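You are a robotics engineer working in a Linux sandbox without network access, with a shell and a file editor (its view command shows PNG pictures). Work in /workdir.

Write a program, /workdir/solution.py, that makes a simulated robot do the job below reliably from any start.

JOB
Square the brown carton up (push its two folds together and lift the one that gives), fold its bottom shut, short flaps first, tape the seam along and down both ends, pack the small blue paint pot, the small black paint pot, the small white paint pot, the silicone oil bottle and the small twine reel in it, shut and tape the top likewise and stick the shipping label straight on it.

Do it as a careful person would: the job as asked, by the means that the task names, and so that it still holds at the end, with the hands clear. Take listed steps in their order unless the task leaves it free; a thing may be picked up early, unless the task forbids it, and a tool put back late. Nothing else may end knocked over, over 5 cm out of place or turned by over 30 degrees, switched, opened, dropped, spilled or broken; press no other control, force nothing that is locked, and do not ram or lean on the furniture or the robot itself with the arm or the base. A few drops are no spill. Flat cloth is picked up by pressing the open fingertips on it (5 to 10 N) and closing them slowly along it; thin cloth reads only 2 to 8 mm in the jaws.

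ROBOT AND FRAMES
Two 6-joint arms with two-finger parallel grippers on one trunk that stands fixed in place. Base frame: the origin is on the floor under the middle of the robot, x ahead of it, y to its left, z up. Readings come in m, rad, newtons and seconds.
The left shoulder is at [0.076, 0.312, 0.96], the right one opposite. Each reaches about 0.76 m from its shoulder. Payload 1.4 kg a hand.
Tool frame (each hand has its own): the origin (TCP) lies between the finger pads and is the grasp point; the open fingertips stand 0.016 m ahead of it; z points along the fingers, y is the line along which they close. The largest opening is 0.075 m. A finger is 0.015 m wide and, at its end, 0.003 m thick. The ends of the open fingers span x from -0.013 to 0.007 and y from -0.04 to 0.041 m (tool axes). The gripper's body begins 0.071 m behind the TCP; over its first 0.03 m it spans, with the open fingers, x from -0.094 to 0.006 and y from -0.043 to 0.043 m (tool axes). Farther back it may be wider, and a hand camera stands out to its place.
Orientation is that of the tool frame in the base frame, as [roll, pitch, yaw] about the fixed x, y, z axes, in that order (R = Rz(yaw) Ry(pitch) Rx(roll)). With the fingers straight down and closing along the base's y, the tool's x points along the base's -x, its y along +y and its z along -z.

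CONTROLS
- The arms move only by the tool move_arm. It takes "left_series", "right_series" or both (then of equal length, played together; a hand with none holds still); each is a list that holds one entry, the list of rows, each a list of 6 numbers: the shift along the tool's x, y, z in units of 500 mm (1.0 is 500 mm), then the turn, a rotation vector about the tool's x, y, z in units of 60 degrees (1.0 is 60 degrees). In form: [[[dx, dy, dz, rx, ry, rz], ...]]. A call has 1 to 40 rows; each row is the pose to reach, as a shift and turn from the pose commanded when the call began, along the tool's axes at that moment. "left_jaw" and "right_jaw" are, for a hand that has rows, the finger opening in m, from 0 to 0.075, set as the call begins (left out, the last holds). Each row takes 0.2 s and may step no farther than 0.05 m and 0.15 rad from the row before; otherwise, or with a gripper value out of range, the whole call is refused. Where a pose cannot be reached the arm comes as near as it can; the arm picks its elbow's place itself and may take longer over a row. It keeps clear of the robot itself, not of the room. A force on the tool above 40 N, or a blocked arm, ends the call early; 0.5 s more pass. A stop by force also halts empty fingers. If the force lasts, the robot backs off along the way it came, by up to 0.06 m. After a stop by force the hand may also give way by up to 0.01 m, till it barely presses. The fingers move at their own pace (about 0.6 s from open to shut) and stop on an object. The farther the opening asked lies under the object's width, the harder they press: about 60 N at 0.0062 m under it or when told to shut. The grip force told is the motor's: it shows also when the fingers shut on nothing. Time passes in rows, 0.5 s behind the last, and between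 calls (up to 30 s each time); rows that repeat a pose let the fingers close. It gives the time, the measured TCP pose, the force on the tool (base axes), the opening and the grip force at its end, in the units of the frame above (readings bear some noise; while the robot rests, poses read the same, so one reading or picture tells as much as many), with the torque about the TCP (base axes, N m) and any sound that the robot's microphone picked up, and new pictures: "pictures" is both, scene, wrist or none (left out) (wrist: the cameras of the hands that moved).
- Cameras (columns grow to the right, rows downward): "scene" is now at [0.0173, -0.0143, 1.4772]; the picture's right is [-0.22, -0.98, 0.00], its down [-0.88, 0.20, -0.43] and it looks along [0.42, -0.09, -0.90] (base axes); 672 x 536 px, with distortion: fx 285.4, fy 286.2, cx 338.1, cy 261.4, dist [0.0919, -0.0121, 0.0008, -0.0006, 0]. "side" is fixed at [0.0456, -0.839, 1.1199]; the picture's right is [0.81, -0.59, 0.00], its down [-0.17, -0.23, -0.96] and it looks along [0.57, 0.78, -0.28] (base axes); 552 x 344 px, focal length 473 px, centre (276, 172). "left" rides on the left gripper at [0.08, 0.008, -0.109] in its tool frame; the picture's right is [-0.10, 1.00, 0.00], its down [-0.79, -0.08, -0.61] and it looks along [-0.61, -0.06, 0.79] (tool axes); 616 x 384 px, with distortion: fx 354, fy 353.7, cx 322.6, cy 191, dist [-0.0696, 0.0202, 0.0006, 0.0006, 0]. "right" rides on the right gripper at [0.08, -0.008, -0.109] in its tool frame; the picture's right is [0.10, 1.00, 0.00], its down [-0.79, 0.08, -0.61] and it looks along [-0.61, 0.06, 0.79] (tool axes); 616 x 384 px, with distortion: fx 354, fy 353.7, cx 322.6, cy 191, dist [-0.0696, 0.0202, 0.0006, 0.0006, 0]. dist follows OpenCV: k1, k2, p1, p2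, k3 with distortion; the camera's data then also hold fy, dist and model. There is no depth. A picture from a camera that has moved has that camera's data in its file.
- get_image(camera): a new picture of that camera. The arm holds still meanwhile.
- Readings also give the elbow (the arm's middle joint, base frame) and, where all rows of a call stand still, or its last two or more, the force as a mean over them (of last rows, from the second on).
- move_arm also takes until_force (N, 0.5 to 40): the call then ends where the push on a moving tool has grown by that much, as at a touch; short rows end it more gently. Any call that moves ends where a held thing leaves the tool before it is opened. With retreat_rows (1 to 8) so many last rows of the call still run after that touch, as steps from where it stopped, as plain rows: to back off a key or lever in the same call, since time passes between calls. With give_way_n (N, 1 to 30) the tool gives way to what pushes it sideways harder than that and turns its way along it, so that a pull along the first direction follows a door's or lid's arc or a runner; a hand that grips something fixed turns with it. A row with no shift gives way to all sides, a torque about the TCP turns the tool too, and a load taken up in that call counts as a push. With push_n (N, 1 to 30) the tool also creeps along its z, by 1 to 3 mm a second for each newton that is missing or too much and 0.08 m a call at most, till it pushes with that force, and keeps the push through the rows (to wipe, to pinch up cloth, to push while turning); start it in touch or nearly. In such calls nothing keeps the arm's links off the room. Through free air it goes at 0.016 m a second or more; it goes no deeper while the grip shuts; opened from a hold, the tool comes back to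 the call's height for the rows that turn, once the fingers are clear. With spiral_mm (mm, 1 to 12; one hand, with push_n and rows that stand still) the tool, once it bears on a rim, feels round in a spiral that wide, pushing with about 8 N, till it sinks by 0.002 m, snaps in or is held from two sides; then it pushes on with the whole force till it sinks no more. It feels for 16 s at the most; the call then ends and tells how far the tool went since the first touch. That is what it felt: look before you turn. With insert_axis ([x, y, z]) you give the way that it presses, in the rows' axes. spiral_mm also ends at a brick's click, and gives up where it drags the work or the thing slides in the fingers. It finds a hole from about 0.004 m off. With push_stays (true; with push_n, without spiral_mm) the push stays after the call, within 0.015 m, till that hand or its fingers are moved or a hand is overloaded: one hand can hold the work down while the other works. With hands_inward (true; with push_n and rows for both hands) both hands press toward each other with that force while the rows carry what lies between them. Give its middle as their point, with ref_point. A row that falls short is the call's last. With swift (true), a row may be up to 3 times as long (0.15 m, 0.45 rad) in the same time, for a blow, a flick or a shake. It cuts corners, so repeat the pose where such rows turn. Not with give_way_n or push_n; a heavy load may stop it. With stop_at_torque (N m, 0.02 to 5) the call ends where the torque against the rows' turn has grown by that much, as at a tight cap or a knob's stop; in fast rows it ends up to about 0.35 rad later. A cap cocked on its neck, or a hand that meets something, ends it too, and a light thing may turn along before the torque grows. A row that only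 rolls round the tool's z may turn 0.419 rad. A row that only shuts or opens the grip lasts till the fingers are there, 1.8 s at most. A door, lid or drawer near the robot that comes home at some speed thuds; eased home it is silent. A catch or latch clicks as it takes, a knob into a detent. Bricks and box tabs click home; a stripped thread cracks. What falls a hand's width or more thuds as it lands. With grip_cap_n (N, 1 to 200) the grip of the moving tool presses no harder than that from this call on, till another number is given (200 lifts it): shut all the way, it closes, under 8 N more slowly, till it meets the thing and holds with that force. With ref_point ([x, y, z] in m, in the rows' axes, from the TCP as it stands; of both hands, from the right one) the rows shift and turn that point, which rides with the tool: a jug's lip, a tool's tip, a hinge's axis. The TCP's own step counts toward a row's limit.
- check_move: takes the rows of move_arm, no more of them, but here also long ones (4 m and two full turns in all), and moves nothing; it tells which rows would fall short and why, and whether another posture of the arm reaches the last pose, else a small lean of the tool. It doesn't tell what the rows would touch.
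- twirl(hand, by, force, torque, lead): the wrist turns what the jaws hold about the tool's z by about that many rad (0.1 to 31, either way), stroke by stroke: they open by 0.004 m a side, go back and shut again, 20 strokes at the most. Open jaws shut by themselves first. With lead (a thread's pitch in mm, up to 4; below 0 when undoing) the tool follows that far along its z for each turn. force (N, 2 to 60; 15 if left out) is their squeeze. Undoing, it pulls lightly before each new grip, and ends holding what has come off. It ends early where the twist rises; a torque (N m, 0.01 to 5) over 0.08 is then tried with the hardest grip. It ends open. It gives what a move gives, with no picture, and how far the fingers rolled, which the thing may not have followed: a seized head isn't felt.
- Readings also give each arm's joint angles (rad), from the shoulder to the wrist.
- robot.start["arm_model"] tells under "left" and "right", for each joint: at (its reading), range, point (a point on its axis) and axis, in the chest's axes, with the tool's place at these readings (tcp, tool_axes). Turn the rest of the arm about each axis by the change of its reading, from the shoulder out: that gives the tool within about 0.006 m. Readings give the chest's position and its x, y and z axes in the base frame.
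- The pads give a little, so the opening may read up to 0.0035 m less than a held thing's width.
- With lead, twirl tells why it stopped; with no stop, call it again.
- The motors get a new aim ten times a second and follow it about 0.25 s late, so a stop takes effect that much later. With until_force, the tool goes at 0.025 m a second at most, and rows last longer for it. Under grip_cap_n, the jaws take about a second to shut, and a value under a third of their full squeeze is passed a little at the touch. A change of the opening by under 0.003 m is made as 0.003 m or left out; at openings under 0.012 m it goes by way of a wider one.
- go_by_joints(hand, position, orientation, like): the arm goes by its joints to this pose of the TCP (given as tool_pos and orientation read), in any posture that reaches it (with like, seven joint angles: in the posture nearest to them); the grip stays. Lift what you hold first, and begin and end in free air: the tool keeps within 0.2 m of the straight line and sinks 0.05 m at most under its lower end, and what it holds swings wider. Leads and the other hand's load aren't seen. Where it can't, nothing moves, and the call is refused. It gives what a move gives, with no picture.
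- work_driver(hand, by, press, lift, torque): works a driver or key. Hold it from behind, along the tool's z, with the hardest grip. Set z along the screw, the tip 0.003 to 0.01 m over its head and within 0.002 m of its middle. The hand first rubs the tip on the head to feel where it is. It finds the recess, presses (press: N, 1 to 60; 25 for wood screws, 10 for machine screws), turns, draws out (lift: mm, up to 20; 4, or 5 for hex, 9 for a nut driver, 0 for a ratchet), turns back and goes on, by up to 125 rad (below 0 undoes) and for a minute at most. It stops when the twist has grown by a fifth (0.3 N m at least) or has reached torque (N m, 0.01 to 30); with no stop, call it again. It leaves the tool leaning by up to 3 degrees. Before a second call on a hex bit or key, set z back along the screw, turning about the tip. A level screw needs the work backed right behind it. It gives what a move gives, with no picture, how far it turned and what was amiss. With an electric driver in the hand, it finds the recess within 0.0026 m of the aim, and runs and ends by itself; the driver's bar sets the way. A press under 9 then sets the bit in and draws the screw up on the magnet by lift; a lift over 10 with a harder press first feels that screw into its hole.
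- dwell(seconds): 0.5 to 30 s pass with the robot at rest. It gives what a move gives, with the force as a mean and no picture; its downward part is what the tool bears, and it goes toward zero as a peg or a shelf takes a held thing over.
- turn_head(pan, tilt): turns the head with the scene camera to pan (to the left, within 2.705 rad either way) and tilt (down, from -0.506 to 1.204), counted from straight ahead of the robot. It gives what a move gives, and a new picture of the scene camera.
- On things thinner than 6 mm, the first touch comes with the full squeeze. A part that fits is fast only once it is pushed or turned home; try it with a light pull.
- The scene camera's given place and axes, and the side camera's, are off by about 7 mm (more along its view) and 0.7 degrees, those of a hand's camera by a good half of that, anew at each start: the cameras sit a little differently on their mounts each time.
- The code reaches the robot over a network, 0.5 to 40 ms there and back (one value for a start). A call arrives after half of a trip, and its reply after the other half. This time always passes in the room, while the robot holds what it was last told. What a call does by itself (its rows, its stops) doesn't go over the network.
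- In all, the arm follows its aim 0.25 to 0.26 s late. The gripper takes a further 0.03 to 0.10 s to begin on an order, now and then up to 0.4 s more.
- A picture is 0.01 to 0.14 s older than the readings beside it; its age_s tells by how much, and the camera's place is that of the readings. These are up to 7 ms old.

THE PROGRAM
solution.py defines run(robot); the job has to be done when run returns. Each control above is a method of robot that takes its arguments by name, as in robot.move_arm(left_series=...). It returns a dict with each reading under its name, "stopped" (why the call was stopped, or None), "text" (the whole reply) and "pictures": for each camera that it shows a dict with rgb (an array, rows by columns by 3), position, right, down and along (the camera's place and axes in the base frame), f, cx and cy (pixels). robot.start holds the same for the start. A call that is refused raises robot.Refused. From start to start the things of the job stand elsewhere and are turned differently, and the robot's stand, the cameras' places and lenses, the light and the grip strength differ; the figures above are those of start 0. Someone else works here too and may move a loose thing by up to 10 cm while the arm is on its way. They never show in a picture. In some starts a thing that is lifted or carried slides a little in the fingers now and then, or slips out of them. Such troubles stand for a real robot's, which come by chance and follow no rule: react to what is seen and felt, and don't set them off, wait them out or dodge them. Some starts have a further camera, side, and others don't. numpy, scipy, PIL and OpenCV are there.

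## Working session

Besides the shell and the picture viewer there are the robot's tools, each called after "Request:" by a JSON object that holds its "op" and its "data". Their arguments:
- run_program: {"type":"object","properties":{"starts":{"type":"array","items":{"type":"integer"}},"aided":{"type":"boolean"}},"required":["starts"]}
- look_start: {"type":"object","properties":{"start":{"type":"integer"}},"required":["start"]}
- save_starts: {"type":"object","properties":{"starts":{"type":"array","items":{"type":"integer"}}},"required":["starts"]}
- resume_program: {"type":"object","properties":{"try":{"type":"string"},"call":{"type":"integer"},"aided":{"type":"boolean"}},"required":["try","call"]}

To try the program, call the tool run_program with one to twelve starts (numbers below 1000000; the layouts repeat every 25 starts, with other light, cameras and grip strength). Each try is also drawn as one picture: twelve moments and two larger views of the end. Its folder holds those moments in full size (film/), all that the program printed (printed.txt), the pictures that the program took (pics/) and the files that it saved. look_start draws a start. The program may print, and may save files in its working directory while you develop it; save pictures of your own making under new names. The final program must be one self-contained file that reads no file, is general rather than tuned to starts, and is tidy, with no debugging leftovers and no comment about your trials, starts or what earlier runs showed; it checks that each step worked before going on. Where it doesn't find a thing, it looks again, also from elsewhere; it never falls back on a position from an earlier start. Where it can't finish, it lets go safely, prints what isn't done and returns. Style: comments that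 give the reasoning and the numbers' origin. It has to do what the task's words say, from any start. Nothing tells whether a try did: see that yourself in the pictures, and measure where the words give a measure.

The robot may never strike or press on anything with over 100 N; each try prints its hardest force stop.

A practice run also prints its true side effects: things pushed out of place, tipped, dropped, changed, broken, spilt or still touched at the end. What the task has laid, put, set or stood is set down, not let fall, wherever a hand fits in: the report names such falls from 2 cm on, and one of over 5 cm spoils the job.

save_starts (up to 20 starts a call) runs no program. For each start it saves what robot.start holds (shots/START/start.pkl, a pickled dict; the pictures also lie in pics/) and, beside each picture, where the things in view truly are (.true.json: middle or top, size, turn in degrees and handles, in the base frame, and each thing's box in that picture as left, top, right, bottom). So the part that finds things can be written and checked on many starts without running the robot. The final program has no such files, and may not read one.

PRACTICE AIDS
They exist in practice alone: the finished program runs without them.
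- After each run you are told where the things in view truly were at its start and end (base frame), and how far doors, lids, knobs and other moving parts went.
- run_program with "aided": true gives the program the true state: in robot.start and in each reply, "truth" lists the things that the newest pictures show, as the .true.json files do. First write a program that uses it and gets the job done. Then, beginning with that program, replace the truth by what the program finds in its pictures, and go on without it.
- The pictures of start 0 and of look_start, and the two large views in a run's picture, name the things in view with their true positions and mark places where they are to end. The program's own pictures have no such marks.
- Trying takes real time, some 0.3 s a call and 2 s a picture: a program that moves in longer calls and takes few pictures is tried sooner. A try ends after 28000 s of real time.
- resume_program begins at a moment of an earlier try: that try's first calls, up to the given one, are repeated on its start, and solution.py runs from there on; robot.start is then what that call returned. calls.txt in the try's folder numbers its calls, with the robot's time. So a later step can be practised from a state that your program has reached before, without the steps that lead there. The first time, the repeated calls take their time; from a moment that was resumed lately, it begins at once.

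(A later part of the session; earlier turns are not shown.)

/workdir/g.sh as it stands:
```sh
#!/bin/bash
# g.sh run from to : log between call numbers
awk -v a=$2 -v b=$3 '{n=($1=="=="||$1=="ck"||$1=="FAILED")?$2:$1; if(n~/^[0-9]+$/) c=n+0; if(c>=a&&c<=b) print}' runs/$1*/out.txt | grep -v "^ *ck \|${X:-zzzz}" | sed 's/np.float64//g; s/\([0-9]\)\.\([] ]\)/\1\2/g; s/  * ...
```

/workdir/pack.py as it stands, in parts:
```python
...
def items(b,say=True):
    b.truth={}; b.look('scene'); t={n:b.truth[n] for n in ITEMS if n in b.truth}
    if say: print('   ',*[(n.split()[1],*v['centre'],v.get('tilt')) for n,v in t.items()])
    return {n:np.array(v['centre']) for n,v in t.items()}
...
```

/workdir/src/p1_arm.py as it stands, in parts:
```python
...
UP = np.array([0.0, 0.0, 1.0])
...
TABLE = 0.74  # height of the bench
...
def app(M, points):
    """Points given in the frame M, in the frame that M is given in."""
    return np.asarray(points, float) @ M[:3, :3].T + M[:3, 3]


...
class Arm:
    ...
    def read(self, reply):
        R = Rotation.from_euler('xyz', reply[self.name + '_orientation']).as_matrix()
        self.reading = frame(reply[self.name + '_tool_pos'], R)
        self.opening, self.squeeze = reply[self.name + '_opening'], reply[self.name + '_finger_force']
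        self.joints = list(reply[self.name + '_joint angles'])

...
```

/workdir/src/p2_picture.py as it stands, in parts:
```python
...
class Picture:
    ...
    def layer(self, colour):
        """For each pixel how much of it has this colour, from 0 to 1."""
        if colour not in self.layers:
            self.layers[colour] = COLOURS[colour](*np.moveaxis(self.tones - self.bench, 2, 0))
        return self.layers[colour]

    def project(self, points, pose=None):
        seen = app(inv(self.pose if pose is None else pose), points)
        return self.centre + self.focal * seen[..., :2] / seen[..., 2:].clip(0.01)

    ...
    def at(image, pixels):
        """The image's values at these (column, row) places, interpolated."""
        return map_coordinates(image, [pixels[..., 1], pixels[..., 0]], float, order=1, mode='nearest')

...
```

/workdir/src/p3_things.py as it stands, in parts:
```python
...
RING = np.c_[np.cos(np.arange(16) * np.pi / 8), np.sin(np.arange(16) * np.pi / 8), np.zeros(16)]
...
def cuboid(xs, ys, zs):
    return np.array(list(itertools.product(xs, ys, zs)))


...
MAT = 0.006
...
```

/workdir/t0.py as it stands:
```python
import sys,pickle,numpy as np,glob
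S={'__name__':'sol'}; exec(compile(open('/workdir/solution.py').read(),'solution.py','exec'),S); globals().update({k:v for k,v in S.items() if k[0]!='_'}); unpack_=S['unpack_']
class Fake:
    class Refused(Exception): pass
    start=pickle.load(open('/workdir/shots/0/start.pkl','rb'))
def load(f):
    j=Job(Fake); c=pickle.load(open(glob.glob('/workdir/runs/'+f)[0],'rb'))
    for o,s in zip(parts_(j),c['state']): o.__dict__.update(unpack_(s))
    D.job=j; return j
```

```bash
cd /workdir && X="lost\|^(\|droop" W=170 ./g.sh 143_start172 500 666
```

```text
 503 C [0.565 -0.234] -3 [90] 1.00 0.87 0.8 e [18 6] 1 
 505 C [0.566 -0.234] -3 [90] 0.99 0.57 0.9 e [19 6] 1 bb=90 lw=88
 511 tip r [103 -10 202] o3 F[-1 1 -0]
 512 tip r [-61 -4 216] o3 F[0 1 0]
 513 tip r [-16 -3 223] o3 F[-1 -1 1]
 515 up r [166 -4 153] o20 F[-4 -1 3]
 519 C [0.485 -0.227] 4 [93 -0 1 -9 -2] 1.00 0.95 0.7 e 
 520 C [0.487 -0.229] 5 [92 89 90 90 90] 0.76 0.90 1.0 e 
 end 180 [-0.02 -0.107 0] [0.024 -0.107 0.056] [0.002 -0.107 0.028]
== 523 t877 (727s) pack the blue paint pot
 524 C [0.485 -0.227] 4 [93 0 1 -9 -2] 1.00 0.95 0.7 e 
 525 see blue paint pot [0.441 0.094] -1 1.00 0.92 1.8 e [13 5] 0 
 525 see black paint pot [0.437 0.171] 0 1.00 0.87 1.8 e [8 4] 0 
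 525 see white paint pot [0.442 0.252] -1 1.00 0.87 1.7 e [12 7] 0 
 525 see oil bottle [0.525 0.128] 0 0.90 0.54 2.3 e [17 7] 0 
 525 see twine reel [0.522 0.218] 0 0.70 0.70 1.5 e [12 7] 0 
 526 see blue paint pot [0.441 0.094] -1 1.00 0.92 1.8 e [13 5] 0 
 529 see blue paint pot [0.443 0.09] -1 1.00 0.98 0.6 e [15 1] 0 
 grasp right [0.113 0.011]
 534 at r [-1 1 44] o70 F[-1 -2 1]
 535 grip r [-3 -0 38] o38 F[-1 -1 0]
 538 C [0.485 -0.227] 4 [93 0 1 -10 -2] 1.00 0.81 0.7 e [13 5] lb=92 bt=-5 lw=88
 545 in r [33 -76 53] o36 F[-0 1 0]
== 548 t920 (760s) pack the black paint pot
 549 C [0.485 -0.227] 4 [93 1 2 -10 -2] 1.00 0.89 0.7 e 
 550 see black paint pot [0.437 0.172] -1 1.00 0.88 1.7 e [8 5] 0 
 550 see white paint pot [0.442 0.252] -1 1.00 0.88 1.7 e [12 7] 0 
 550 see oil bottle [0.525 0.128] 0 0.85 0.55 2.4 e [17 7] 0 
 550 see twine reel [0.522 0.218] 0 0.70 0.69 1.5 e [12 7] 0 
 relay [0.462 0.03 0.74] 0.347 [15] [(-0.02), (0.0)]
 552 see black paint pot [0.438 0.172] -1 1.00 0.88 1.8 e [9 5] 0 
 554 see black paint pot [0.436 0.173] 1 0.62 0.51 1.3 e [7 6] 0 
 grasp left [0.821 0.016]
 559 at l [6 -1 44] o70 F[0 0 0]
 560 grip l [5 -1 44] o36 F[0 1 2]
 569 UNSURE black paint pot [0.462 0.03] 0 0.46 0.49 4.4 e [8 5] 0 
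 569 see black paint pot [0.467 0.064] -81 0.75 0.58 3.4 e [18 9] 0 lying -81 75.0 
Could not pack the black paint pot: the black paint pot lies on its side.
FAILED 569 ['<lambda>:2759', 'pack:2488', 'fetch_item:2481', 'take_item:2377', 'approach:1350', 'locate:2367']
 572 C [0.485 -0.227] 4 [93 0 2 -10 -2] 1.00 0.90 0.7 e 
 flaps [0 6 -10 -2] fb=90 lb=90 bt=-5 lw=88
 577 C [0.485 -0.227] 4 [93 1 3 -10 -3] 1.00 0.89 0.7 e 
 578 see black paint pot [0.468 0.065] -83 0.75 0.66 3.6 e [18 10] 0 lying -83 75.0 
 578 see white paint pot [0.442 0.251] -1 1.00 0.89 1.6 e [12 6] 0 
 578 see oil bottle [0.525 0.128] 0 0.88 0.57 2.2 e [17 7] 0 
 578 see twine reel [0.522 0.218] 0 0.70 0.70 1.4 e [12 7] 0 
 stand left (0, -1) -0.2 [0.459 0.042 0.762] -0.08 [0.069 0.045]
 580 see black paint pot [0.466 0.064] -84 0.79 0.65 3.9 e [15 9] 0 lying -84 75.0 
 582 UNSURE black paint pot [0.463 0.049] -85 0.41 0.62 1.5 e [12 -6] 0 lying -85 75.0 
 582 see black paint pot [0.467 0.029] 0 0.78 0.48 0.6 e [13 4] 0 
Could not pack the black paint pot: the black paint pot stands after all.
FAILED 582 ['<lambda>:2759', 'pack:2488', 'fetch_item:2477', 'stand_item:2449', 'take_item:2377', 'approach:1354', 'locate:2367']
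 587 C [0.485 -0.227] 4 [93 0 2 -10 -3] 1.00 0.90 0.7 e 
 flaps [0 6 -10 -3] fb=90 lb=90 bt=-5 lw=88
 592 C [0.485 -0.227] 4 [93 1 3 -10 -3] 1.00 0.89 0.7 e 
 593 UNSURE black paint pot [0.465 0.03] 0 0.39 0.44 5.5 e [11 5] 0 
 593 see black paint pot [0.499 0.026] 160 0.75 0.57 2.1 e [17 11] 0 lying 160 75.0 
 593 see white paint pot [0.442 0.252] -1 1.00 0.90 1.6 e [12 7] 0 
 593 see oil bottle [0.525 0.128] -1 0.85 0.55 2.3 e [17 7] 0 
 593 see twine reel [0.522 0.218] 0 0.70 0.70 1.4 e [12 7] 0 
 stand left (55, 1) 0.0 [0.462 -0.045 0.74] -0.02 [0.117 0.025]
 595 see black paint pot [0.498 0.025] 160 0.69 0.63 2.1 e [15 11] 0 lying 160 75.0 
 597 UNSURE black paint pot [0.55 -0.007] 160 0.21 0.44 2.3 e [67 -22] 0 lying 160 75.0 
 597 UNSURE black paint pot [0.499 -0.012] 63 0.32 0.49 2.5 e [59 -10] 0 lying 63 75.0 
 599 see black paint pot [0.504 0.043] -158 0.85 0.57 2.4 e [22 7] 0 lying -158 75.0 
 601 UNSURE black paint pot [0.547 0.062] -154 0.30 0.39 2.1 e [66 24] 0 lying -154 75.0 
 601 UNSURE black paint pot [0.457 0.026] 17 0.50 0.54 2.4 e [32 10] 0 lying 17 75.0 
 603 see black paint pot [0.614 0.11] 0 0.83 0.60 3.6 e [160 85] 0 
Could not pack the black paint pot: the black paint pot stands after all.
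FAILED 603 ['<lambda>:2759', 'pack:2488', 'fetch_item:2477', 'stand_item:2449', 'take_item:2377', 'approach:1354', 'locate:2367']
 606 C [0.485 -0.227] 4 [93 0 2 -10 -3] 1.00 0.90 0.7 e 
 flaps [0 2 -10 -3] fb=90 lb=90 bt=-5 lw=88
 611 C [0.485 -0.227] 4 [93 0 2 -10 -2] 1.00 0.90 0.7 e 
 612 see black paint pot [0.61 0.111] 0 0.74 0.58 3.2 e [156 86] 0 
 612 see white paint pot [0.442 0.251] -1 1.00 0.90 1.6 e [12 6] 0 
 612 see oil bottle [0.525 0.128] -1 0.90 0.55 2.3 e [17 7] 0 
 612 see twine reel [0.522 0.219] 0 0.70 0.70 1.4 e [12 8] 0 
 relay [0.447 -0 0.74] 0.347 [35] [(-0.03), (0.0)]
 614 see black paint pot [0.609 0.111] 0 0.76 0.56 3.0 e [155 86] 0 
 616 UNSURE black paint pot [0.618 0.114] 0 0.24 0.61 2.9 e [164 89] 0 
 616 UNSURE black paint pot [0.632 0.16] -100 0.93 0.02 2.2 e [173 106] 0 lying -100 75.0 
 618 see black paint pot [0.611 0.11] 0 0.86 0.57 3.0 e [157 85] 0 
 grasp left [0.454 -0.017]
 624 at l [14 0 82] o70 F[-7 -0 14]
Could not pack the black paint pot: the fingers missed the black paint pot.
FAILED 625 ['<lambda>:2759', 'pack:2488', 'fetch_item:2480', 'relay:2462', 'take_item:2388']
 630 C [0.485 -0.227] 4 [93 1 2 -10 -3] 1.00 0.89 0.7 e 
 flaps [1 2 -10 -3] fb=90 lb=90 bt=-5 lw=88
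 635 C [0.485 -0.227] 4 [93 1 2 -10 -3] 1.00 0.90 0.7 e 
 636 see black paint pot [0.609 0.11] 0 0.78 0.57 3.0 e [155 85] 0 
 636 see white paint pot [0.442 0.251] -2 1.00 0.89 1.6 e [12 6] 0 
 636 see oil bottle [0.525 0.128] -1 0.90 0.55 2.2 e [17 7] 0 
 636 see twine reel [0.522 0.219] 1 0.70 0.70 1.4 e [12 8] 0 
 relay [0.447 -0 0.74] 0.347 [35] [(-0.03), (0.0)]
 638 see black paint pot [0.608 0.11] 0 0.78 0.54 3.0 e [154 85] 0 
 640 UNSURE black paint pot [0.618 0.113] 0 0.33 0.61 3.3 e [164 88] 0 
 640 UNSURE black paint pot [0.631 0.16] -99 0.93 0.04 1.9 e [173 105] 0 lying -99 75.0 
 642 see black paint pot [0.474 0.038] 1 0.71 0.56 2.6 e [20 13] 0 
 644 UNSURE black paint pot [0.461 0.034] 1 0.36 0.69 1.4 e [7 9] 0 
 644 see black paint pot [0.46 0.034] 0 0.61 0.52 1.0 e [6 9] 0 
 646 UNSURE black paint pot [0.461 0.035] 0 0.46 0.73 1.3 e [7 10] 0 
 646 UNSURE black paint pot [0.467 0.03] 1 0.41 0.48 1.2 e [13 5] 0 
 648 see black paint pot [0.481 0.06] -96 0.84 0.57 4.0 e [23 5] 0 lying -96 75.0 
Could not pack the black paint pot: the black paint pot lies on its side.
FAILED 648 ['<lambda>:2759', 'pack:2488', 'fetch_item:2480', 'relay:2462', 'take_item:2377', 'approach:1354', 'locate:2367']
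 651 C [0.485 -0.227] 4 [93 1 2 -10 -2] 1.00 0.89 0.7 e 
 flaps [1 6 -10 -2] fb=90 lb=90 bt=-5 lw=88
 656 C [0.485 -0.227] 4 [93 1 3 -10 -3] 1.00 0.90 0.7 e 
 657 see black paint pot [0.475 0.065] -95 0.57 0.63 3.5 e [19 10] 0 lying -95 75.0 
 657 see white paint pot [0.442 0.251] -2 1.00 0.90 1.7 e [12 6] 0 
 657 see oil bottle [0.525 0.128] -1 0.85 0.56 2.2 e [17 7] 0 
 657 see twine reel [0.522 0.219] 1 0.70 0.70 1.4 e [12 8] 0 
 stand left (0, -1) -0.2 [0.459 0.042 0.762] -0.08 [0.069 0.045]
 659 UNSURE black paint pot [0.48 0.06] -92 0.69 0.63 4.2 e [25 5] 0 lying -92 75.0 
 659 UNSURE black paint pot [0.483 0.061] -100 0.80 0.55 4.1 e [24 7] 0 lying -100 75.0 
 660 see black paint pot [0.466 0.064] -82 0.79 0.57 3.8 e [16 9] 0 lying -82 75.0 
 662 UNSURE black paint pot [0.463 0.049] -84 0.41 0.64 1.6 e [13 -6] 0 lying -84 75.0 
 662 see black paint pot [0.467 0.029] 0 0.76 0.49 0.6 e [13 4] 0 
Could not pack the black paint pot: the black paint pot stands after all.
FAILED 662 ['<lambda>:2759', 'pack:2488', 'fetch_item:2477', 'stand_item:2449', 'take_item:2377', 'approach:1354', 'locate:2367']
GAVE UP
```

```bash
cd /workdir && X="lost\|^(\|droop" W=170 ./g.sh 143_start173 575 868
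```

```text
 578 UNSURE black paint pot [0.443 -0.041] 0 0.46 0.43 4.5 e [6 -2] 0 
 578 see black paint pot [0.447 -0.042] 0 0.84 0.46 1.5 e [10 -3] 0 
 581 see black paint pot [0.448 -0.041] 1 0.88 0.86 0.6 e [11 -2] 0 
 grasp right [0.177 0.014]
 586 at r [-3 -1 40] o69 F[-1 -2 1]
 587 grip r [-2 -0 40] o37 F[-1 -1 1]
 590 C [0.48 -0.228] 4 [92 2 0 -3 -1] 1.00 0.77 0.6 e [8 -2] lb=93 lw=88
 597 in r [-22 -77 62] o37 F[-1 -0 1]
== 600 t1038 (868s) pack the white paint pot
 601 C [0.48 -0.227] 4 [92 2 -0 -2 -1] 1.00 0.88 0.6 e 
 602 see white paint pot [0.52 0.014] 1 1.00 0.83 1.7 e [8 -3] 0 
 602 see oil bottle [0.443 0.137] 0 0.97 0.66 1.6 e [11 -3] 0 
 602 see twine reel [0.44 0.046] 0 1.00 0.84 1.0 e [8 -4] 0 
 603 see white paint pot [0.52 0.014] 1 1.00 0.84 1.7 e [8 -3] 0 
 606 see white paint pot [0.522 0.011] 1 1.00 0.94 0.5 e [10 -6] 0 
 grasp right [0.152 0.033]
 611 at r [-7 -2 29] o70 F[-3 -2 1]
Could not pack the white paint pot: the fingers missed the white paint pot.
FAILED 616 ['<lambda>:2759', 'pack:2488', 'fetch_item:2481', 'take_item:2388']
 623 C [0.48 -0.227] 4 [92 2 -0 -2 -1] 1.00 0.88 0.6 e 
 flaps [2 12 0 0] fb=90 lb=90 lw=88
 628 C [0.48 -0.227] 4 [92 2 11 -2 -2] 1.00 0.88 0.6 e 
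 629 UNSURE white paint pot [0.521 0.011] 1 0.03 0.32 8.7 e [19 -10] 96 
 629 see white paint pot [0.494 -0.009] 60 0.87 0.70 2.2 e [7 -4] 96 lying 60 -22.0 
 629 see oil bottle [0.443 0.137] 0 0.94 0.66 1.6 e [11 -3] 0 
 629 see twine reel [0.441 0.046] 0 1.00 0.84 1.0 e [9 -4] 0 
 stand left (0, -1) -1.11 [0.413 0.009 0.762] -0.13 [0.084 0.033]
 631 see white paint pot [0.494 -0.009] 61 0.85 0.83 2.3 e [7 -4] 96 lying 61 -22.0 
 633 see white paint pot [0.492 -0.004] 60 0.93 0.88 0.9 e [5 1] 96 lying 60 -22.0 
 633 see white paint pot [0.492 -0.004] 60 0.93 0.64 0.9 e [5 1] 96 lying 60 -22.0 
 grasp left [0.084 0.033]
 638 at l [11 0 28] o70 F[2 -2 -0]
 639 grip l [15 2 29] o43 F[1 -1 0]
 648 see white paint pot [0.408 0.03] -163 0.78 0.72 2.0 e [10 -4] 100 lying -163 109.0 
 stand left (55, 1) 0.0 [0.399 -0.03 0.74] -0.1 [0.222 0.02]
 650 see white paint pot [0.408 0.03] -164 0.80 0.72 1.9 e [10 -4] 100 lying -164 109.0 
 652 UNSURE white paint pot [0.448 0.051] -165 0.25 0.44 5.6 e [50 18] 100 lying -165 109.0 
 652 UNSURE white paint pot [0.392 0.033] 0 0.57 0.36 5.4 e [23 7] 100 
 654 see white paint pot [0.38 0.023] 0 0.83 0.88 1.7 e [11 -3] 100 
Could not pack the white paint pot: the white paint pot stands after all.
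FAILED 654 ['<lambda>:2759', 'pack:2488', 'fetch_item:2477', 'stand_item:2449', 'take_item:2377', 'approach:1354', 'locate:2367']
 657 C [0.48 -0.227] 4 [92 3 11 -2 -2] 1.00 0.88 0.6 e 
 flaps [3 12 -2 -2] fb=90 lb=90 lw=88
 662 C [0.48 -0.227] 4 [92 3 11 -2 -2] 1.00 0.88 0.6 e 
 663 see white paint pot [0.38 0.023] 0 0.82 0.87 1.7 e [11 -3] 100 
 663 see oil bottle [0.443 0.137] 0 0.97 0.66 1.6 e [11 -3] 0 
 663 see twine reel [0.44 0.047] 0 1.00 0.82 1.0 e [8 -3] 0 
 664 see white paint pot [0.38 0.023] 0 0.82 0.87 1.7 e [11 -3] 100 
 667 UNSURE white paint pot [0.382 0.018] 0 0.42 0.65 0.8 e [13 -8] 100 
 667 UNSURE white paint pot [0.41 0.038] -158 0.50 0.55 1.0 e [13 0] 100 lying -158 109.0 
 670 see white paint pot [0.38 0.023] 0 0.83 0.88 1.8 e [11 -3] 100 
 grasp right [0.117 0.019]
 677 at r [-1 -1 43] o70 F[0 -0 0]
Could not pack the white paint pot: the fingers missed the white paint pot.
FAILED 678 ['<lambda>:2759', 'pack:2488', 'fetch_item:2481', 'take_item:2388']
 684 C [0.48 -0.227] 4 [92 3 11 -3 -2] 1.00 0.89 0.6 e 
 flaps [3 11 0 0] fb=90 lb=90 lw=88
 689 C [0.48 -0.227] 4 [92 3 10 -2 -2] 1.00 0.88 0.6 e 
 690 UNSURE white paint pot [0.377 0.019] 0 0.15 0.55 7.1 e [12 4] 98 
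 690 see white paint pot [0.376 0.009] 0 0.84 0.88 1.6 e [11 -6] 98 
 690 see oil bottle [0.446 0.137] 0 1.00 0.67 1.6 e [10 -3] 0 
 690 see twine reel [0.447 0.047] 0 1.00 0.80 1.0 e [8 -3] 0 
 691 see white paint pot [0.376 0.009] 0 0.85 0.88 1.6 e [11 -6] 98 
 694 see white paint pot [0.377 0.013] 0 0.56 0.66 0.8 e [12 -2] 98 
 grasp right [0.383 0.02]
 699 at r [-1 -1 42] o69 F[-0 -0 0]
Could not pack the white paint pot: the fingers missed the white paint pot.
FAILED 700 ['<lambda>:2759', 'pack:2488', 'fetch_item:2481', 'take_item:2388']
 heard 703 thud
 706 C [0.48 -0.227] 4 [92 3 10 -2 -2] 1.00 0.88 0.6 e 
 flaps [3 10 0 0] fb=90 lb=90 lw=88
 711 C [0.48 -0.227] 4 [92 4 9 -2 -2] 1.00 0.88 0.6 e 
 712 UNSURE white paint pot [0.377 0.013] 0 0.00 0.00 10.0 e [157 26] 0 
 712 see white paint pot [0.445 0.136] 0 1.00 0.43 1.3 e [225 149] 0 
 712 see oil bottle [0.447 0.137] 0 1.00 0.69 1.6 e [11 -3] 0 
 712 see twine reel [0.448 0.047] 0 1.00 0.81 1.1 e [8 -3] 0 
 713 UNSURE white paint pot [0.444 0.137] 0 0.31 0.29 2.8 e [224 150] 0 
 713 see white paint pot [0.445 0.136] 0 1.00 0.36 1.3 e [225 149] 0 
 SHORT 715 right hand out of reach, approached as far as the arm can row 9 (row 9: the arm can't take that pose from this posture; short by 0.012 m and 0.017 rad)
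 717 UNSURE white paint pot [0.443 0.163] 0 0.47 0.27 2.5 e [223 176] 0 
 717 see white paint pot [0.418 0.185] -44 0.79 0.53 0.9 e [220 177] 0 lying -44 -74.0 
Could not pack the white paint pot: the white paint pot lies on its side.
FAILED 717 ['<lambda>:2759', 'pack:2488', 'fetch_item:2481', 'take_item:2377', 'approach:1354', 'locate:2367']
 723 C [0.48 -0.227] 4 [92 4 6 -2 -2] 1.00 0.88 0.6 e 
 flaps [4 6 -2 -2] fb=90 lb=90 lw=88
 728 C [0.48 -0.227] 4 [92 4 1 -2 -2] 1.00 0.88 0.6 e 
 729 UNSURE white paint pot [0.431 0.149] -46 0.47 0.46 2.7 e [232 140] 0 lying -46 -74.0 
 729 see white paint pot [0.445 0.136] 0 1.00 0.42 1.3 e [225 149] 0 
 729 see oil bottle [0.447 0.137] 0 0.94 0.69 1.6 e [11 -3] 0 
 729 see twine reel [0.448 0.047] 0 1.00 0.81 1.1 e [8 -3] 0 
 730 UNSURE white paint pot [0.445 0.137] 0 0.31 0.30 2.8 e [225 150] 0 
 730 see white paint pot [0.445 0.136] 0 1.00 0.44 1.2 e [225 149] 0 
 733 UNSURE white paint pot [0.449 0.136] 0 0.20 0.32 2.5 e [229 149] 0 
 733 UNSURE white paint pot [0.449 0.142] 0 0.48 0.35 1.0 e [229 155] 0 
 736 see white paint pot [0.445 0.136] 0 1.00 0.36 1.3 e [225 149] 0 
 grasp right [0.135 0.011]
 743 at r [-3 -0 33] o70 F[-1 -1 -0]
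 744 grip r [-2 -0 33] o31 F[1 1 0]
 750 C [0.48 -0.227] 4 [92 4 1 -2 -1] 1.00 0.79 0.6 e [8 -2] lb=90 lw=88
 757 in r [33 -10 54] o31 F[1 0 -1]
== 760 t1421 (1185s) pack the oil bottle
 761 C [0.48 -0.228] 4 [92 4 0 -2 -1] 1.00 0.88 0.6 e 
 762 UNSURE oil bottle [0.447 0.137] 0 0.00 -0.00 10.0 e [-35 333] 82 
 762 UNSURE oil bottle [0.731 0.185] 158 0.50 0.35 3.6 e [221 392] 82 lying 158 -147.0 
 763 see oil bottle [0.671 0.22] -42 0.56 0.35 2.5 e [211 396] 82 lying -42 -147.0 
 763 see twine reel [0.448 0.047] 1 1.00 0.81 1.1 e [8 -3] 0 
 stand left (-15, 1) -1.57 [0.446 0.068 0.762] -0.1 [0.247 0.012]
 765 UNSURE oil bottle [0.671 0.22] -43 0.53 0.56 2.5 e [211 395] 82 lying -43 -147.0 
 765 see oil bottle [0.671 0.22] -43 0.55 0.39 2.5 e [211 395] 82 lying -43 -147.0 
 767 UNSURE oil bottle [0.688 0.223] -41 0.26 0.55 3.4 e [229 400] 82 lying -41 -147.0 
 767 UNSURE oil bottle [0.686 0.223] -40 0.27 0.39 3.6 e [227 400] 82 lying -40 -147.0 
 769 UNSURE oil bottle [0.671 0.221] -43 0.53 0.38 2.5 e [211 396] 82 lying -43 -147.0 
 771 see oil bottle [0.798 0.188] 34 0.56 0.39 3.0 e [341 401] 82 lying 34 -147.0 
Could not pack the oil bottle: the oil bottle lies another way round.
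FAILED 771 ['<lambda>:2759', 'pack:2488', 'fetch_item:2477', 'stand_item:2449', 'take_item:2377', 'approach:1354', 'locate:2369']
 775 C [0.48 -0.227] 4 [92 4 0 -2 -2] 1.00 0.87 0.6 e 
 flaps [4 6 -2 0] fb=90 lb=90 lw=88
 780 C [0.48 -0.227] 4 [92 4 1 -3 -2] 1.00 0.88 0.6 e 
 781 see oil bottle [0.791 0.182] 31 0.55 0.60 2.7 e [335 394] 82 lying 31 -147.0 
 781 see twine reel [0.448 0.047] 1 1.00 0.82 1.0 e [8 -3] 0 
 stand left (-15, 1) -2.84 [0.446 0.068 0.762] -0.12 [0.247 0.012]
 783 UNSURE oil bottle [0.79 0.182] 29 0.51 0.61 2.6 e [334 393] 82 lying 29 -147.0 
 783 see oil bottle [0.67 0.22] -40 0.56 0.40 2.6 e [211 397] 82 lying -40 -147.0 
Could not pack the oil bottle: the oil bottle lies another way round.
FAILED 783 ['<lambda>:2759', 'pack:2488', 'fetch_item:2477', 'stand_item:2449', 'take_item:2377', 'approach:1350', 'locate:2369']
 786 C [0.48 -0.227] 4 [92 5 0 -2 -2] 1.00 0.87 0.6 e 
 flaps [5 0 -2 0] fb=90 lb=90 lw=88
 791 C [0.48 -0.227] 4 [92 5 0 -3 -2] 0.99 0.87 0.6 e 
 792 UNSURE oil bottle [0.671 0.219] -40 0.55 0.57 2.5 e [212 396] 82 lying -40 -147.0 
 792 see oil bottle [0.671 0.22] -41 0.55 0.39 2.5 e [212 396] 82 lying -41 -147.0 
 792 see twine reel [0.448 0.047] 1 1.00 0.81 1.0 e [8 -3] 0 
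 stand left (-15, 1) -1.61 [0.446 0.068 0.762] -0.1 [0.247 0.012]
 794 see oil bottle [0.671 0.222] -40 0.58 0.58 3.0 e [212 399] 82 lying -40 -147.0 
 796 UNSURE oil bottle [0.689 0.222] -39 0.28 0.52 2.0 e [230 400] 82 lying -39 -147.0 
 796 UNSURE oil bottle [0.744 0.194] 0 0.34 0.38 1.3 e [292 390] 82 lying 0 -147.0 
 798 UNSURE oil bottle [0.671 0.219] -41 0.54 0.40 2.4 e [211 396] 82 lying -41 -147.0 
 800 UNSURE oil bottle [0.799 0.188] 36 0.53 0.38 3.0 e [341 402] 82 lying 36 -147.0 
 802 UNSURE oil bottle [0.839 0.215] -140 0.48 0.35 2.2 e [334 391] 82 lying -140 -147.0 
Could not pack the oil bottle: the oil bottle is not to be seen.
FAILED 802 ['<lambda>:2759', 'pack:2488', 'fetch_item:2477', 'stand_item:2449', 'take_item:2377', 'approach:1354', 'locate:2366', 'locate_item:1394', 'look_round:1324']
 806 C [0.48 -0.227] 4 [92 5 0 -2 -2] 1.00 0.87 0.6 e 
 flaps [5 6 -2 -2] fb=90 lb=90 lw=88
 811 C [0.48 -0.227] 4 [92 5 1 -3 -2] 1.00 0.87 0.6 e 
 812 see oil bottle [0.671 0.22] -39 0.60 0.60 2.5 e [212 397] 82 lying -39 -147.0 
 812 see twine reel [0.448 0.047] 1 1.00 0.82 1.1 e [8 -3] 0 
 stand left (-15, 1) -1.71 [0.446 0.068 0.762] -0.1 [0.247 0.012]
 814 see oil bottle [0.67 0.22] -39 0.61 0.59 2.5 e [212 397] 82 lying -39 -147.0 
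 816 UNSURE oil bottle [0.691 0.224] -39 0.29 0.51 1.8 e [232 401] 82 lying -39 -147.0 
 816 UNSURE oil bottle [0.746 0.193] 2 0.34 0.38 1.3 e [294 390] 82 lying 2 -147.0 
 818 UNSURE oil bottle [0.73 0.183] 157 0.48 0.34 3.5 e [221 391] 82 lying 157 -147.0 
 820 see oil bottle [0.674 0.226] -39 0.59 0.41 2.5 e [215 403] 82 lying -39 -147.0 
 grasp left [0.247 0.012]
 826 at l [5 -0 41] o70 F[-4 1 5]
Could not pack the oil bottle: the fingers missed the oil bottle.
FAILED 827 ['<lambda>:2759', 'pack:2488', 'fetch_item:2477', 'stand_item:2449', 'take_item:2388']
 834 C [0.48 -0.227] 4 [92 4 0 -2 -2] 1.00 0.88 0.6 e 
 flaps [4 0 -2 0] fb=90 lb=90 lw=88
 839 C [0.48 -0.227] 4 [92 4 0 -2 -2] 1.00 0.88 0.6 e 
 840 see oil bottle [0.677 0.225] -41 0.56 0.58 2.4 e [217 402] 82 lying -41 -147.0 
 840 see twine reel [0.448 0.047] 2 1.00 0.81 1.1 e [8 -3] 0 
 stand left (-15, 1) -1.56 [0.446 0.068 0.762] -0.1 [0.247 0.012]
 842 see oil bottle [0.677 0.226] -43 0.56 0.57 2.3 e [217 402] 82 lying -43 -147.0 
 844 UNSURE oil bottle [0.704 0.224] -42 0.10 0.46 7.8 e [244 400] 82 lying -42 -147.0 
 844 UNSURE oil bottle [0.84 0.224] -137 0.38 0.39 1.1 e [336 399] 82 lying -137 -147.0 
 846 UNSURE oil bottle [0.848 0.221] -137 0.55 0.40 2.5 e [344 396] 82 lying -137 -147.0 
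 848 see oil bottle [0.802 0.185] 37 0.56 0.41 2.9 e [344 399] 82 lying 37 -147.0 
Could not pack the oil bottle: the oil bottle lies another way round.
FAILED 848 ['<lambda>:2759', 'pack:2488', 'fetch_item:2477', 'stand_item:2449', 'take_item:2377', 'approach:1354', 'locate:2369']
 852 C [0.48 -0.227] 4 [92 4 0 -3 -2] 1.00 0.88 0.6 e 
 flaps [4 6 -3 0] fb=90 lb=90 lw=88
 857 C [0.48 -0.227] 4 [92 4 1 -2 -2] 1.00 0.88 0.6 e 
 858 UNSURE oil bottle [0.797 0.18] 36 0.53 0.62 2.7 e [340 393] 82 lying 36 -147.0 
 858 see oil bottle [0.673 0.243] 122 0.67 0.39 2.8 e [176 465] 82 lying 122 -147.0 
 858 see twine reel [0.448 0.047] 1 1.00 0.81 1.1 e [8 -3] 0 
 stand left (55, 1) 0.0 [0.444 0.105 0.746] -0.07 [0.178 0.023]
 860 see oil bottle [0.674 0.243] 124 0.65 0.59 2.5 e [175 464] 82 lying 124 -147.0 
 862 UNSURE oil bottle [0.684 0.256] 123 0.32 0.54 6.2 e [186 477] 82 lying 123 -147.0 
 862 UNSURE oil bottle [0.651 0.311] -61 0.46 0.34 5.3 e [184 481] 82 lying -61 -147.0 
 864 UNSURE oil bottle [0.798 0.179] 37 0.54 0.41 2.8 e [340 393] 82 lying 37 -147.0 
 866 see oil bottle [0.804 0.184] 40 0.56 0.42 3.0 e [345 399] 82 lying 40 -147.0 
Could not pack the oil bottle: the oil bottle lies another way round.
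FAILED 866 ['<lambda>:2759', 'pack:2488', 'fetch_item:2477', 'stand_item:2449', 'take_item:2377', 'approach:1354', 'locate:2369']
GAVE UP
```

```bash
cd /workdir && cat m.py | head -30; python3 m.py 6 'runs/143_start172/o05[5-9]*' && cp v/m.png v/m1.png; python3 m.py 6 'runs/143_start173/o06[0-9]*'; ls runs/143_start172/o05[5-9]* | wc -l;  ls runs/143_start173/o06[0-9]* | wc -l
```

```text
import sys,glob,cv2,numpy as np
# m.py cols pattern... : montage of overlays
cols=int(sys.argv[1]); F=[f for p in sys.argv[2:] for f in sorted(glob.glob('runs/'+p))]
I=[cv2.resize(cv2.imread(f),(260,260)) for f in F][:15]
while len(I)%cols: I.append(I[0]*0)
cv2.imwrite('v/m.png',np.vstack([np.hstack(I[i:i+cols]) for i in range(0,len(I),cols)]))
32
43Traceback (most recent call last):
  File "/workdir/m.py", line 6, in <module>
    cv2.imwrite('v/m.png',np.vstack([np.hstack(I[i:i+cols]) for i in range(0,len(I),cols)]))
                          ~~~~~~~~~^^^^^^^^^^^^^^^^^^^^^^^^^^^^^^^^^^^^^^^^^^^^^^^^^^^^^^^^
    return _nx.concatenate(arrs, 0, dtype=dtype, casting=casting)
           ~~~~~~~~~~~~~~~^^^^^^^^^^^^^^^^^^^^^^^^^^^^^^^^^^^^^^^
ValueError: need at least one array to concatenate
Traceback (most recent call last):
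  File "/workdir/m.py", line 6, in <module>
    cv2.imwrite('v/m.png',np.vstack([np.hstack(I[i:i+cols]) for i in range(0,len(I),cols)]))
                          ~~~~~~~~~^^^^^^^^^^^^^^^^^^^^^^^^^^^^^^^^^^^^^^^^^^^^^^^^^^^^^^^^
ValueError: need at least one array to concatenate
```

View /workdir/v/m1.png

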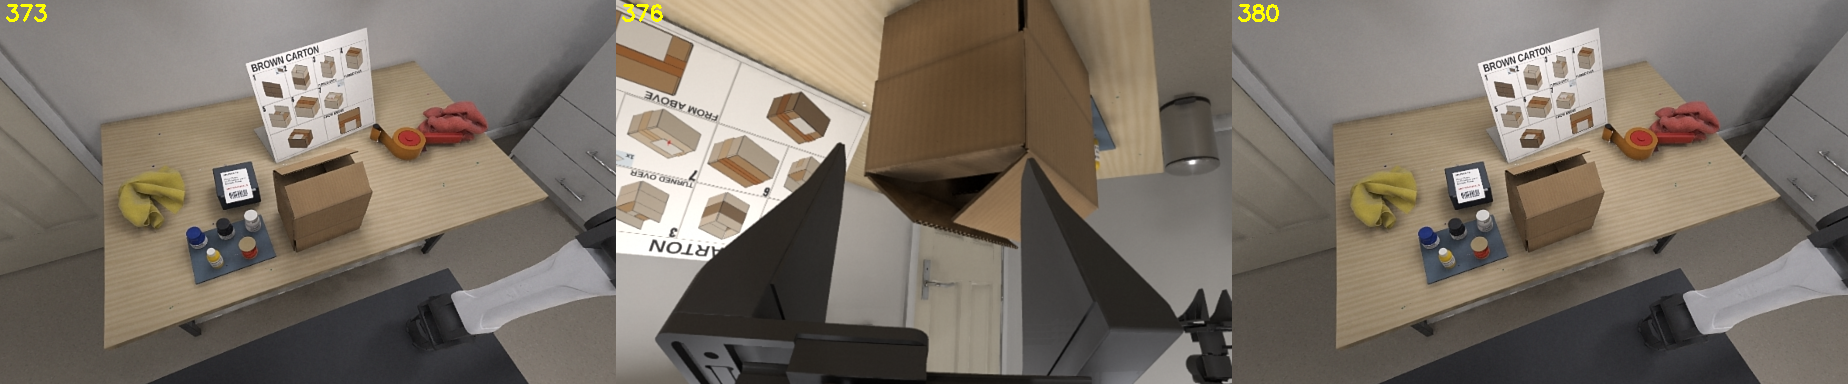

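View /workdir/v/m.png

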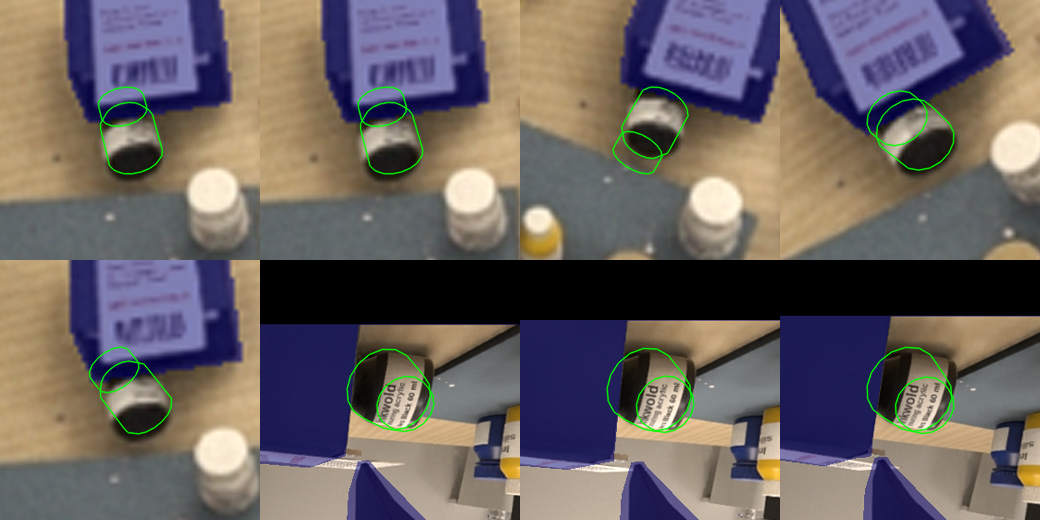

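```bash
cd /workdir && cat > /tmp/mm.py <<'EOF'
import sys,glob,cv2,numpy as np
cols=int(sys.argv[1]); F=[f for p in sys.argv[3:] for f in sorted(glob.glob('runs/'+p))]
I=[]
for f in F:
    I.append(cv2.resize(cv2.imread(f),(230,230)))
while len(I)%cols: I.append(I[0]*0)
cv2.imwrite(sys.argv[2],np.vstack([np.hstack(I[i:i+cols]) for i in range(0,len(I),cols)]))
EOF
python /tmp/mm.py 6 v/m1.png '143_start172/o055[24]*' '143_start172/o0569*' '143_start172/o0582*' '143_start172/o0597*' '143_start172/o0601*' '143_start172/o064[246]*' '143_start172/o0603*'; python /tmp/mm.py 6 v/m.png '143_start173/o0578*' '143_start173/o0606*' '143_start173/o063[13]*' '143_start173/o065[024]*' '143_start173/o0667*' '143_start173/o069[14]*' '143_start173/o0713*'; grep -n "^61[0-7]\|^60[6-9]" runs/143_start173/calls.txt | cut -c1-220
```

```text
606:606 1048.7 s get_image
607:607 1049.9 s move_arm
608:608 1050.8 s move_arm
609:609 1051.7 s move_arm
610:610 1052.5 s move_arm
611:611 1053.2 s move_arm
612:612 1055.1 s move_arm
613:613 1056.4 s move_arm
614:614 1057.3 s move_arm
615:615 1058.0 s move_arm
616:616 1059.4 s move_arm
617:617 1060.1 s move_arm
```

View /workdir/v/m1.png

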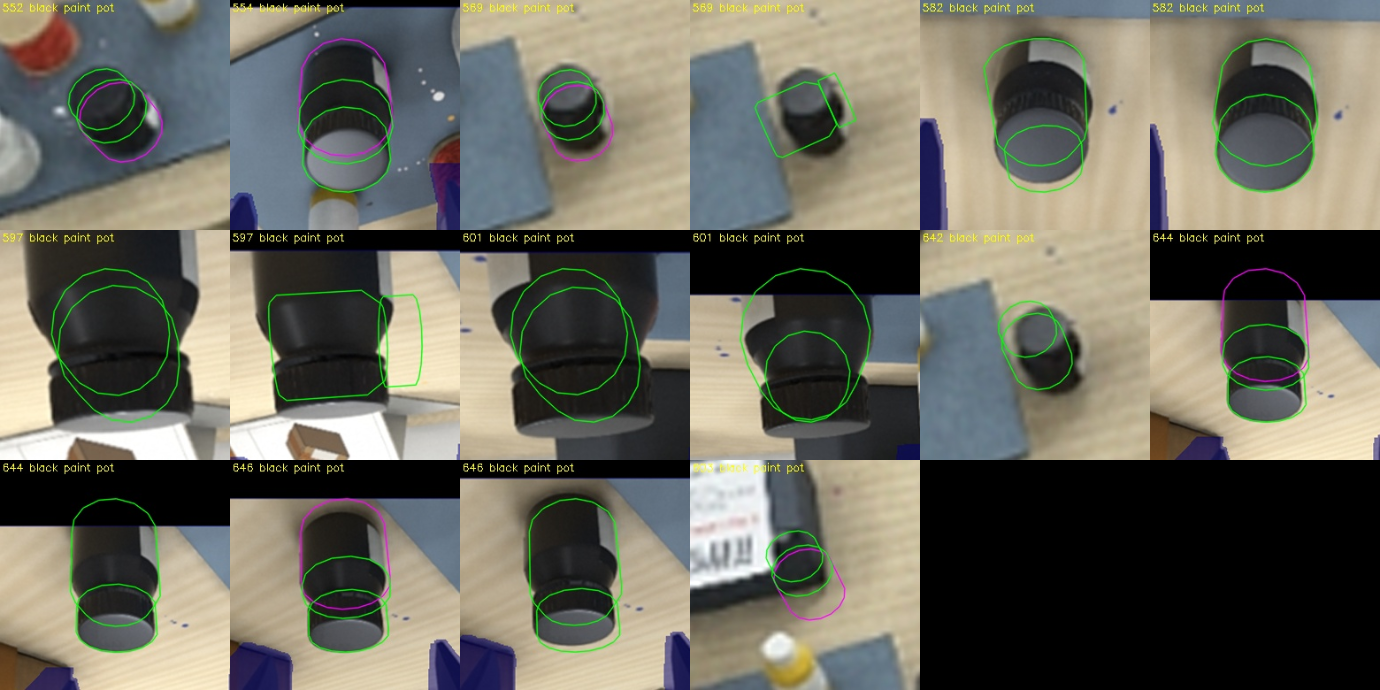

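View /workdir/v/m.png

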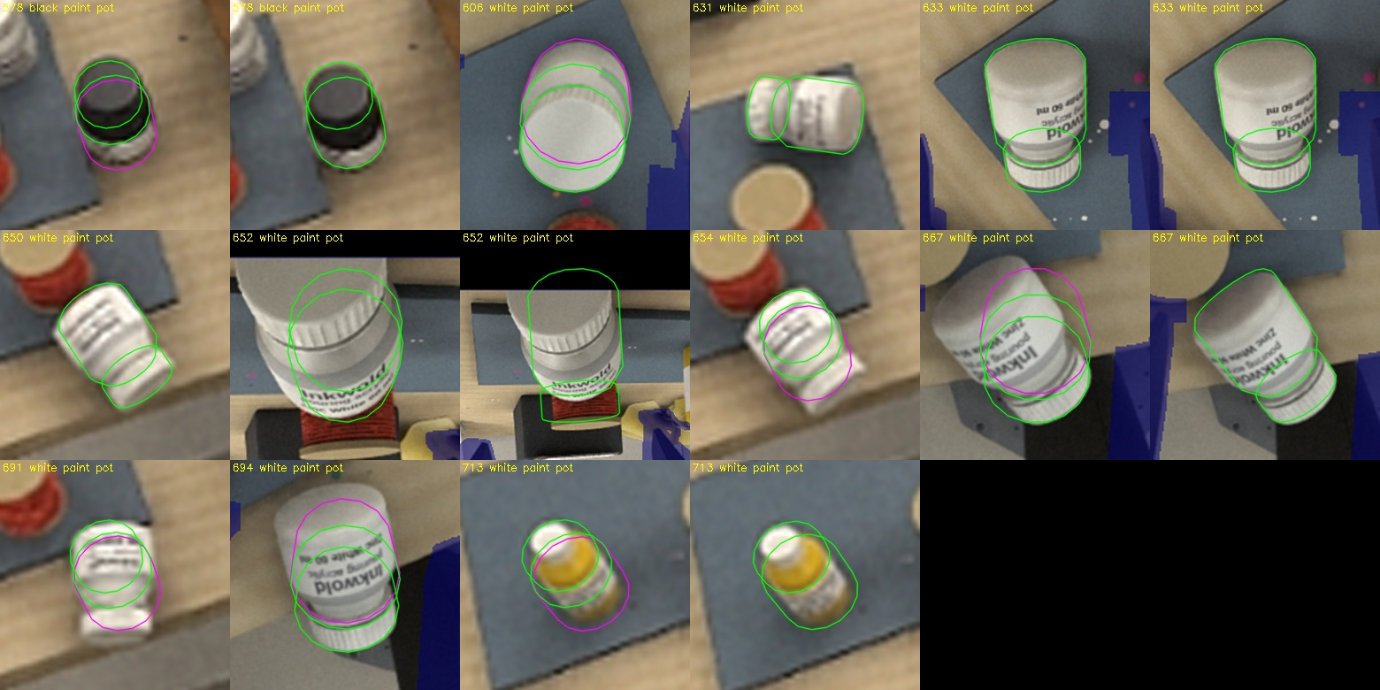

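```bash
cd /workdir && cat > /tmp/t4.py <<'EOF'
exec(open('t0.py').read())
import glob
for f in sorted(glob.glob('runs/14[13]*/see*.pkl')+glob.glob('runs/136*/see*.pkl')):
    d,what,M,shape,t=pickle.load(open(f,'rb'))
    if 'black' not in what: continue
    v=[x for n,x in t.items() if what in n]
    if not v or v[0].get('tilt',0)>5 or M[2,2]<0.5 or np.linalg.norm(M[:2,3]-v[0]['centre'][:2])>0.022: continue
    p=object.__new__(Picture); p.__dict__.update(d)
    px=p.project(app(M,RING*0.008+UP*0.06)).round().astype(int)
    if (px<0).any() or (px[:,0]>=p.shape[1]).any() or (px[:,1]>=p.shape[0]).any(): continue
    T=p.tones-p.bench
    g=np.median(T[px[:,1],px[:,0]],axis=0)
    pts=p.project(cuboid(np.arange(0.3,0.56,0.003),np.arange(-0.1,0.35,0.003),[TABLE+MAT])); pts=pts[p.at(p.hidden,pts)==0].round().astype(int)
    m=T[pts[:,1],pts[:,0]][p.layer('mat')[pts[:,1],pts[:,0]]>0.5]
    print(f[5:-4],p.shape[0],'lid',g.round(2),'mat',np.median(m,axis=0).round(2),(np.percentile(m,84,axis=0)-np.percentile(m,16,axis=0)).round(2)/2)
EOF
python /tmp/t4.py; grep -h -B0 " at [rl] " runs/14[13]*/out.txt | grep " o[67][0-9] " | awk '{gsub(/[][]/," "); print $3,int($6+0.5)}' | sort -k1,1 -k2n | uniq -c | tr '\n' ';'
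```

```text
136_start106/see0615_140 384 lid [-0.11 -0.22 -0.54] mat [-0.21 -0.29 -0.63] [0.02 0.01 0.2 ]
136_start113/see0549_110 384 lid [-0.14 -0.29 -1.25] mat [-0.22 -0.3  -0.66] [0.02  0.015 0.14 ]
136_start113/see0583_121 536 lid [-0.09 -0.24 -1.26] mat [-0.22 -0.31 -0.57] [0.015 0.01  0.11 ]
136_start113/see0587_128 384 lid [-0.11 -0.26 -1.22] mat [-0.22 -0.3  -0.51] [0.015 0.015 0.1  ]
136_start113/see0611_135 536 lid [-0.1  -0.23 -1.51] mat [-0.22 -0.31 -0.55] [0.015 0.01  0.115]
136_start113/see0615_141 384 lid [-0.07 -0.24 -1.5 ] mat [-0.22 -0.3  -0.7 ] [0.025 0.02  0.32 ]
136_start113/see0616_142 536 lid [-0.09 -0.23 -1.37] mat [-0.22 -0.31 -0.66] [0.02  0.01  0.145]
141_start163/see0587_113 384 lid [-0.1  -0.22 -0.28] mat [-0.2  -0.3  -0.62] [0.015 0.005 0.18 ]
143_start171/see0582_118 384 lid [-0.11 -0.22 -0.39] mat [-0.21 -0.29 -0.55] [0.015 0.01  0.15 ]
143_start172/see0569_114 536 lid [-0.1  -0.23 -0.6 ] mat [-0.22 -0.3  -0.38] [0.02  0.015 0.105]
143_start172/see0593_131 536 lid [-0.11 -0.23 -0.6 ] mat [-0.22 -0.29 -0.39] [0.02  0.015 0.1  ]
143_start172/see0644_167 384 lid [-0.1  -0.22 -0.69] mat [-0.22 -0.29 -0.41] [0.01  0.005 0.06 ]
143_start172/see0646_169 384 lid [-0.1  -0.22 -0.78] mat [-0.22 -0.29 -0.53] [0.005 0.005 0.055]
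143_start172/see0646_170 384 lid [-0.1  -0.21 -0.81] mat [-0.22 -0.29 -0.53] [0.005 0.005 0.055]
143_start173/see0563_115 384 lid [-0.1  -0.22 -0.53] mat [-0.2  -0.29 -0.62] [0.015 0.015 0.19 ]
143_start173/see0578_117 536 lid [-0.1  -0.24 -0.64] mat [-0.22 -0.3  -0.45] [0.025 0.015 0.115]
143_start175/see0562_112 384 lid [-0.1  -0.21 -0.31] mat [-0.2  -0.28 -0.67] [0.015 0.01  0.185]
      1 l 28;      1 l 30;      2 l 32;      2 l 33;      1 l 34;      1 l 39;      1 l 41;      1 l 42;      4 l 43;      4 l 44;      3 l 45;      3 l 47;      1 l 82;      1 r 22;      2 r 27;      3 r 28;      4 r 29;      3 r 30;      2 r 31;      2 r 32;      1 r 33;      1 r 34;      2 r 35;      2 r 36;      2 r 37;      4 r 38;      6 r 39;      2 r 40;      2 r 41;      7 r 42;      4 r 43;      4 r 44;      1 r 45;      3 r 46;      1 r 49;
```

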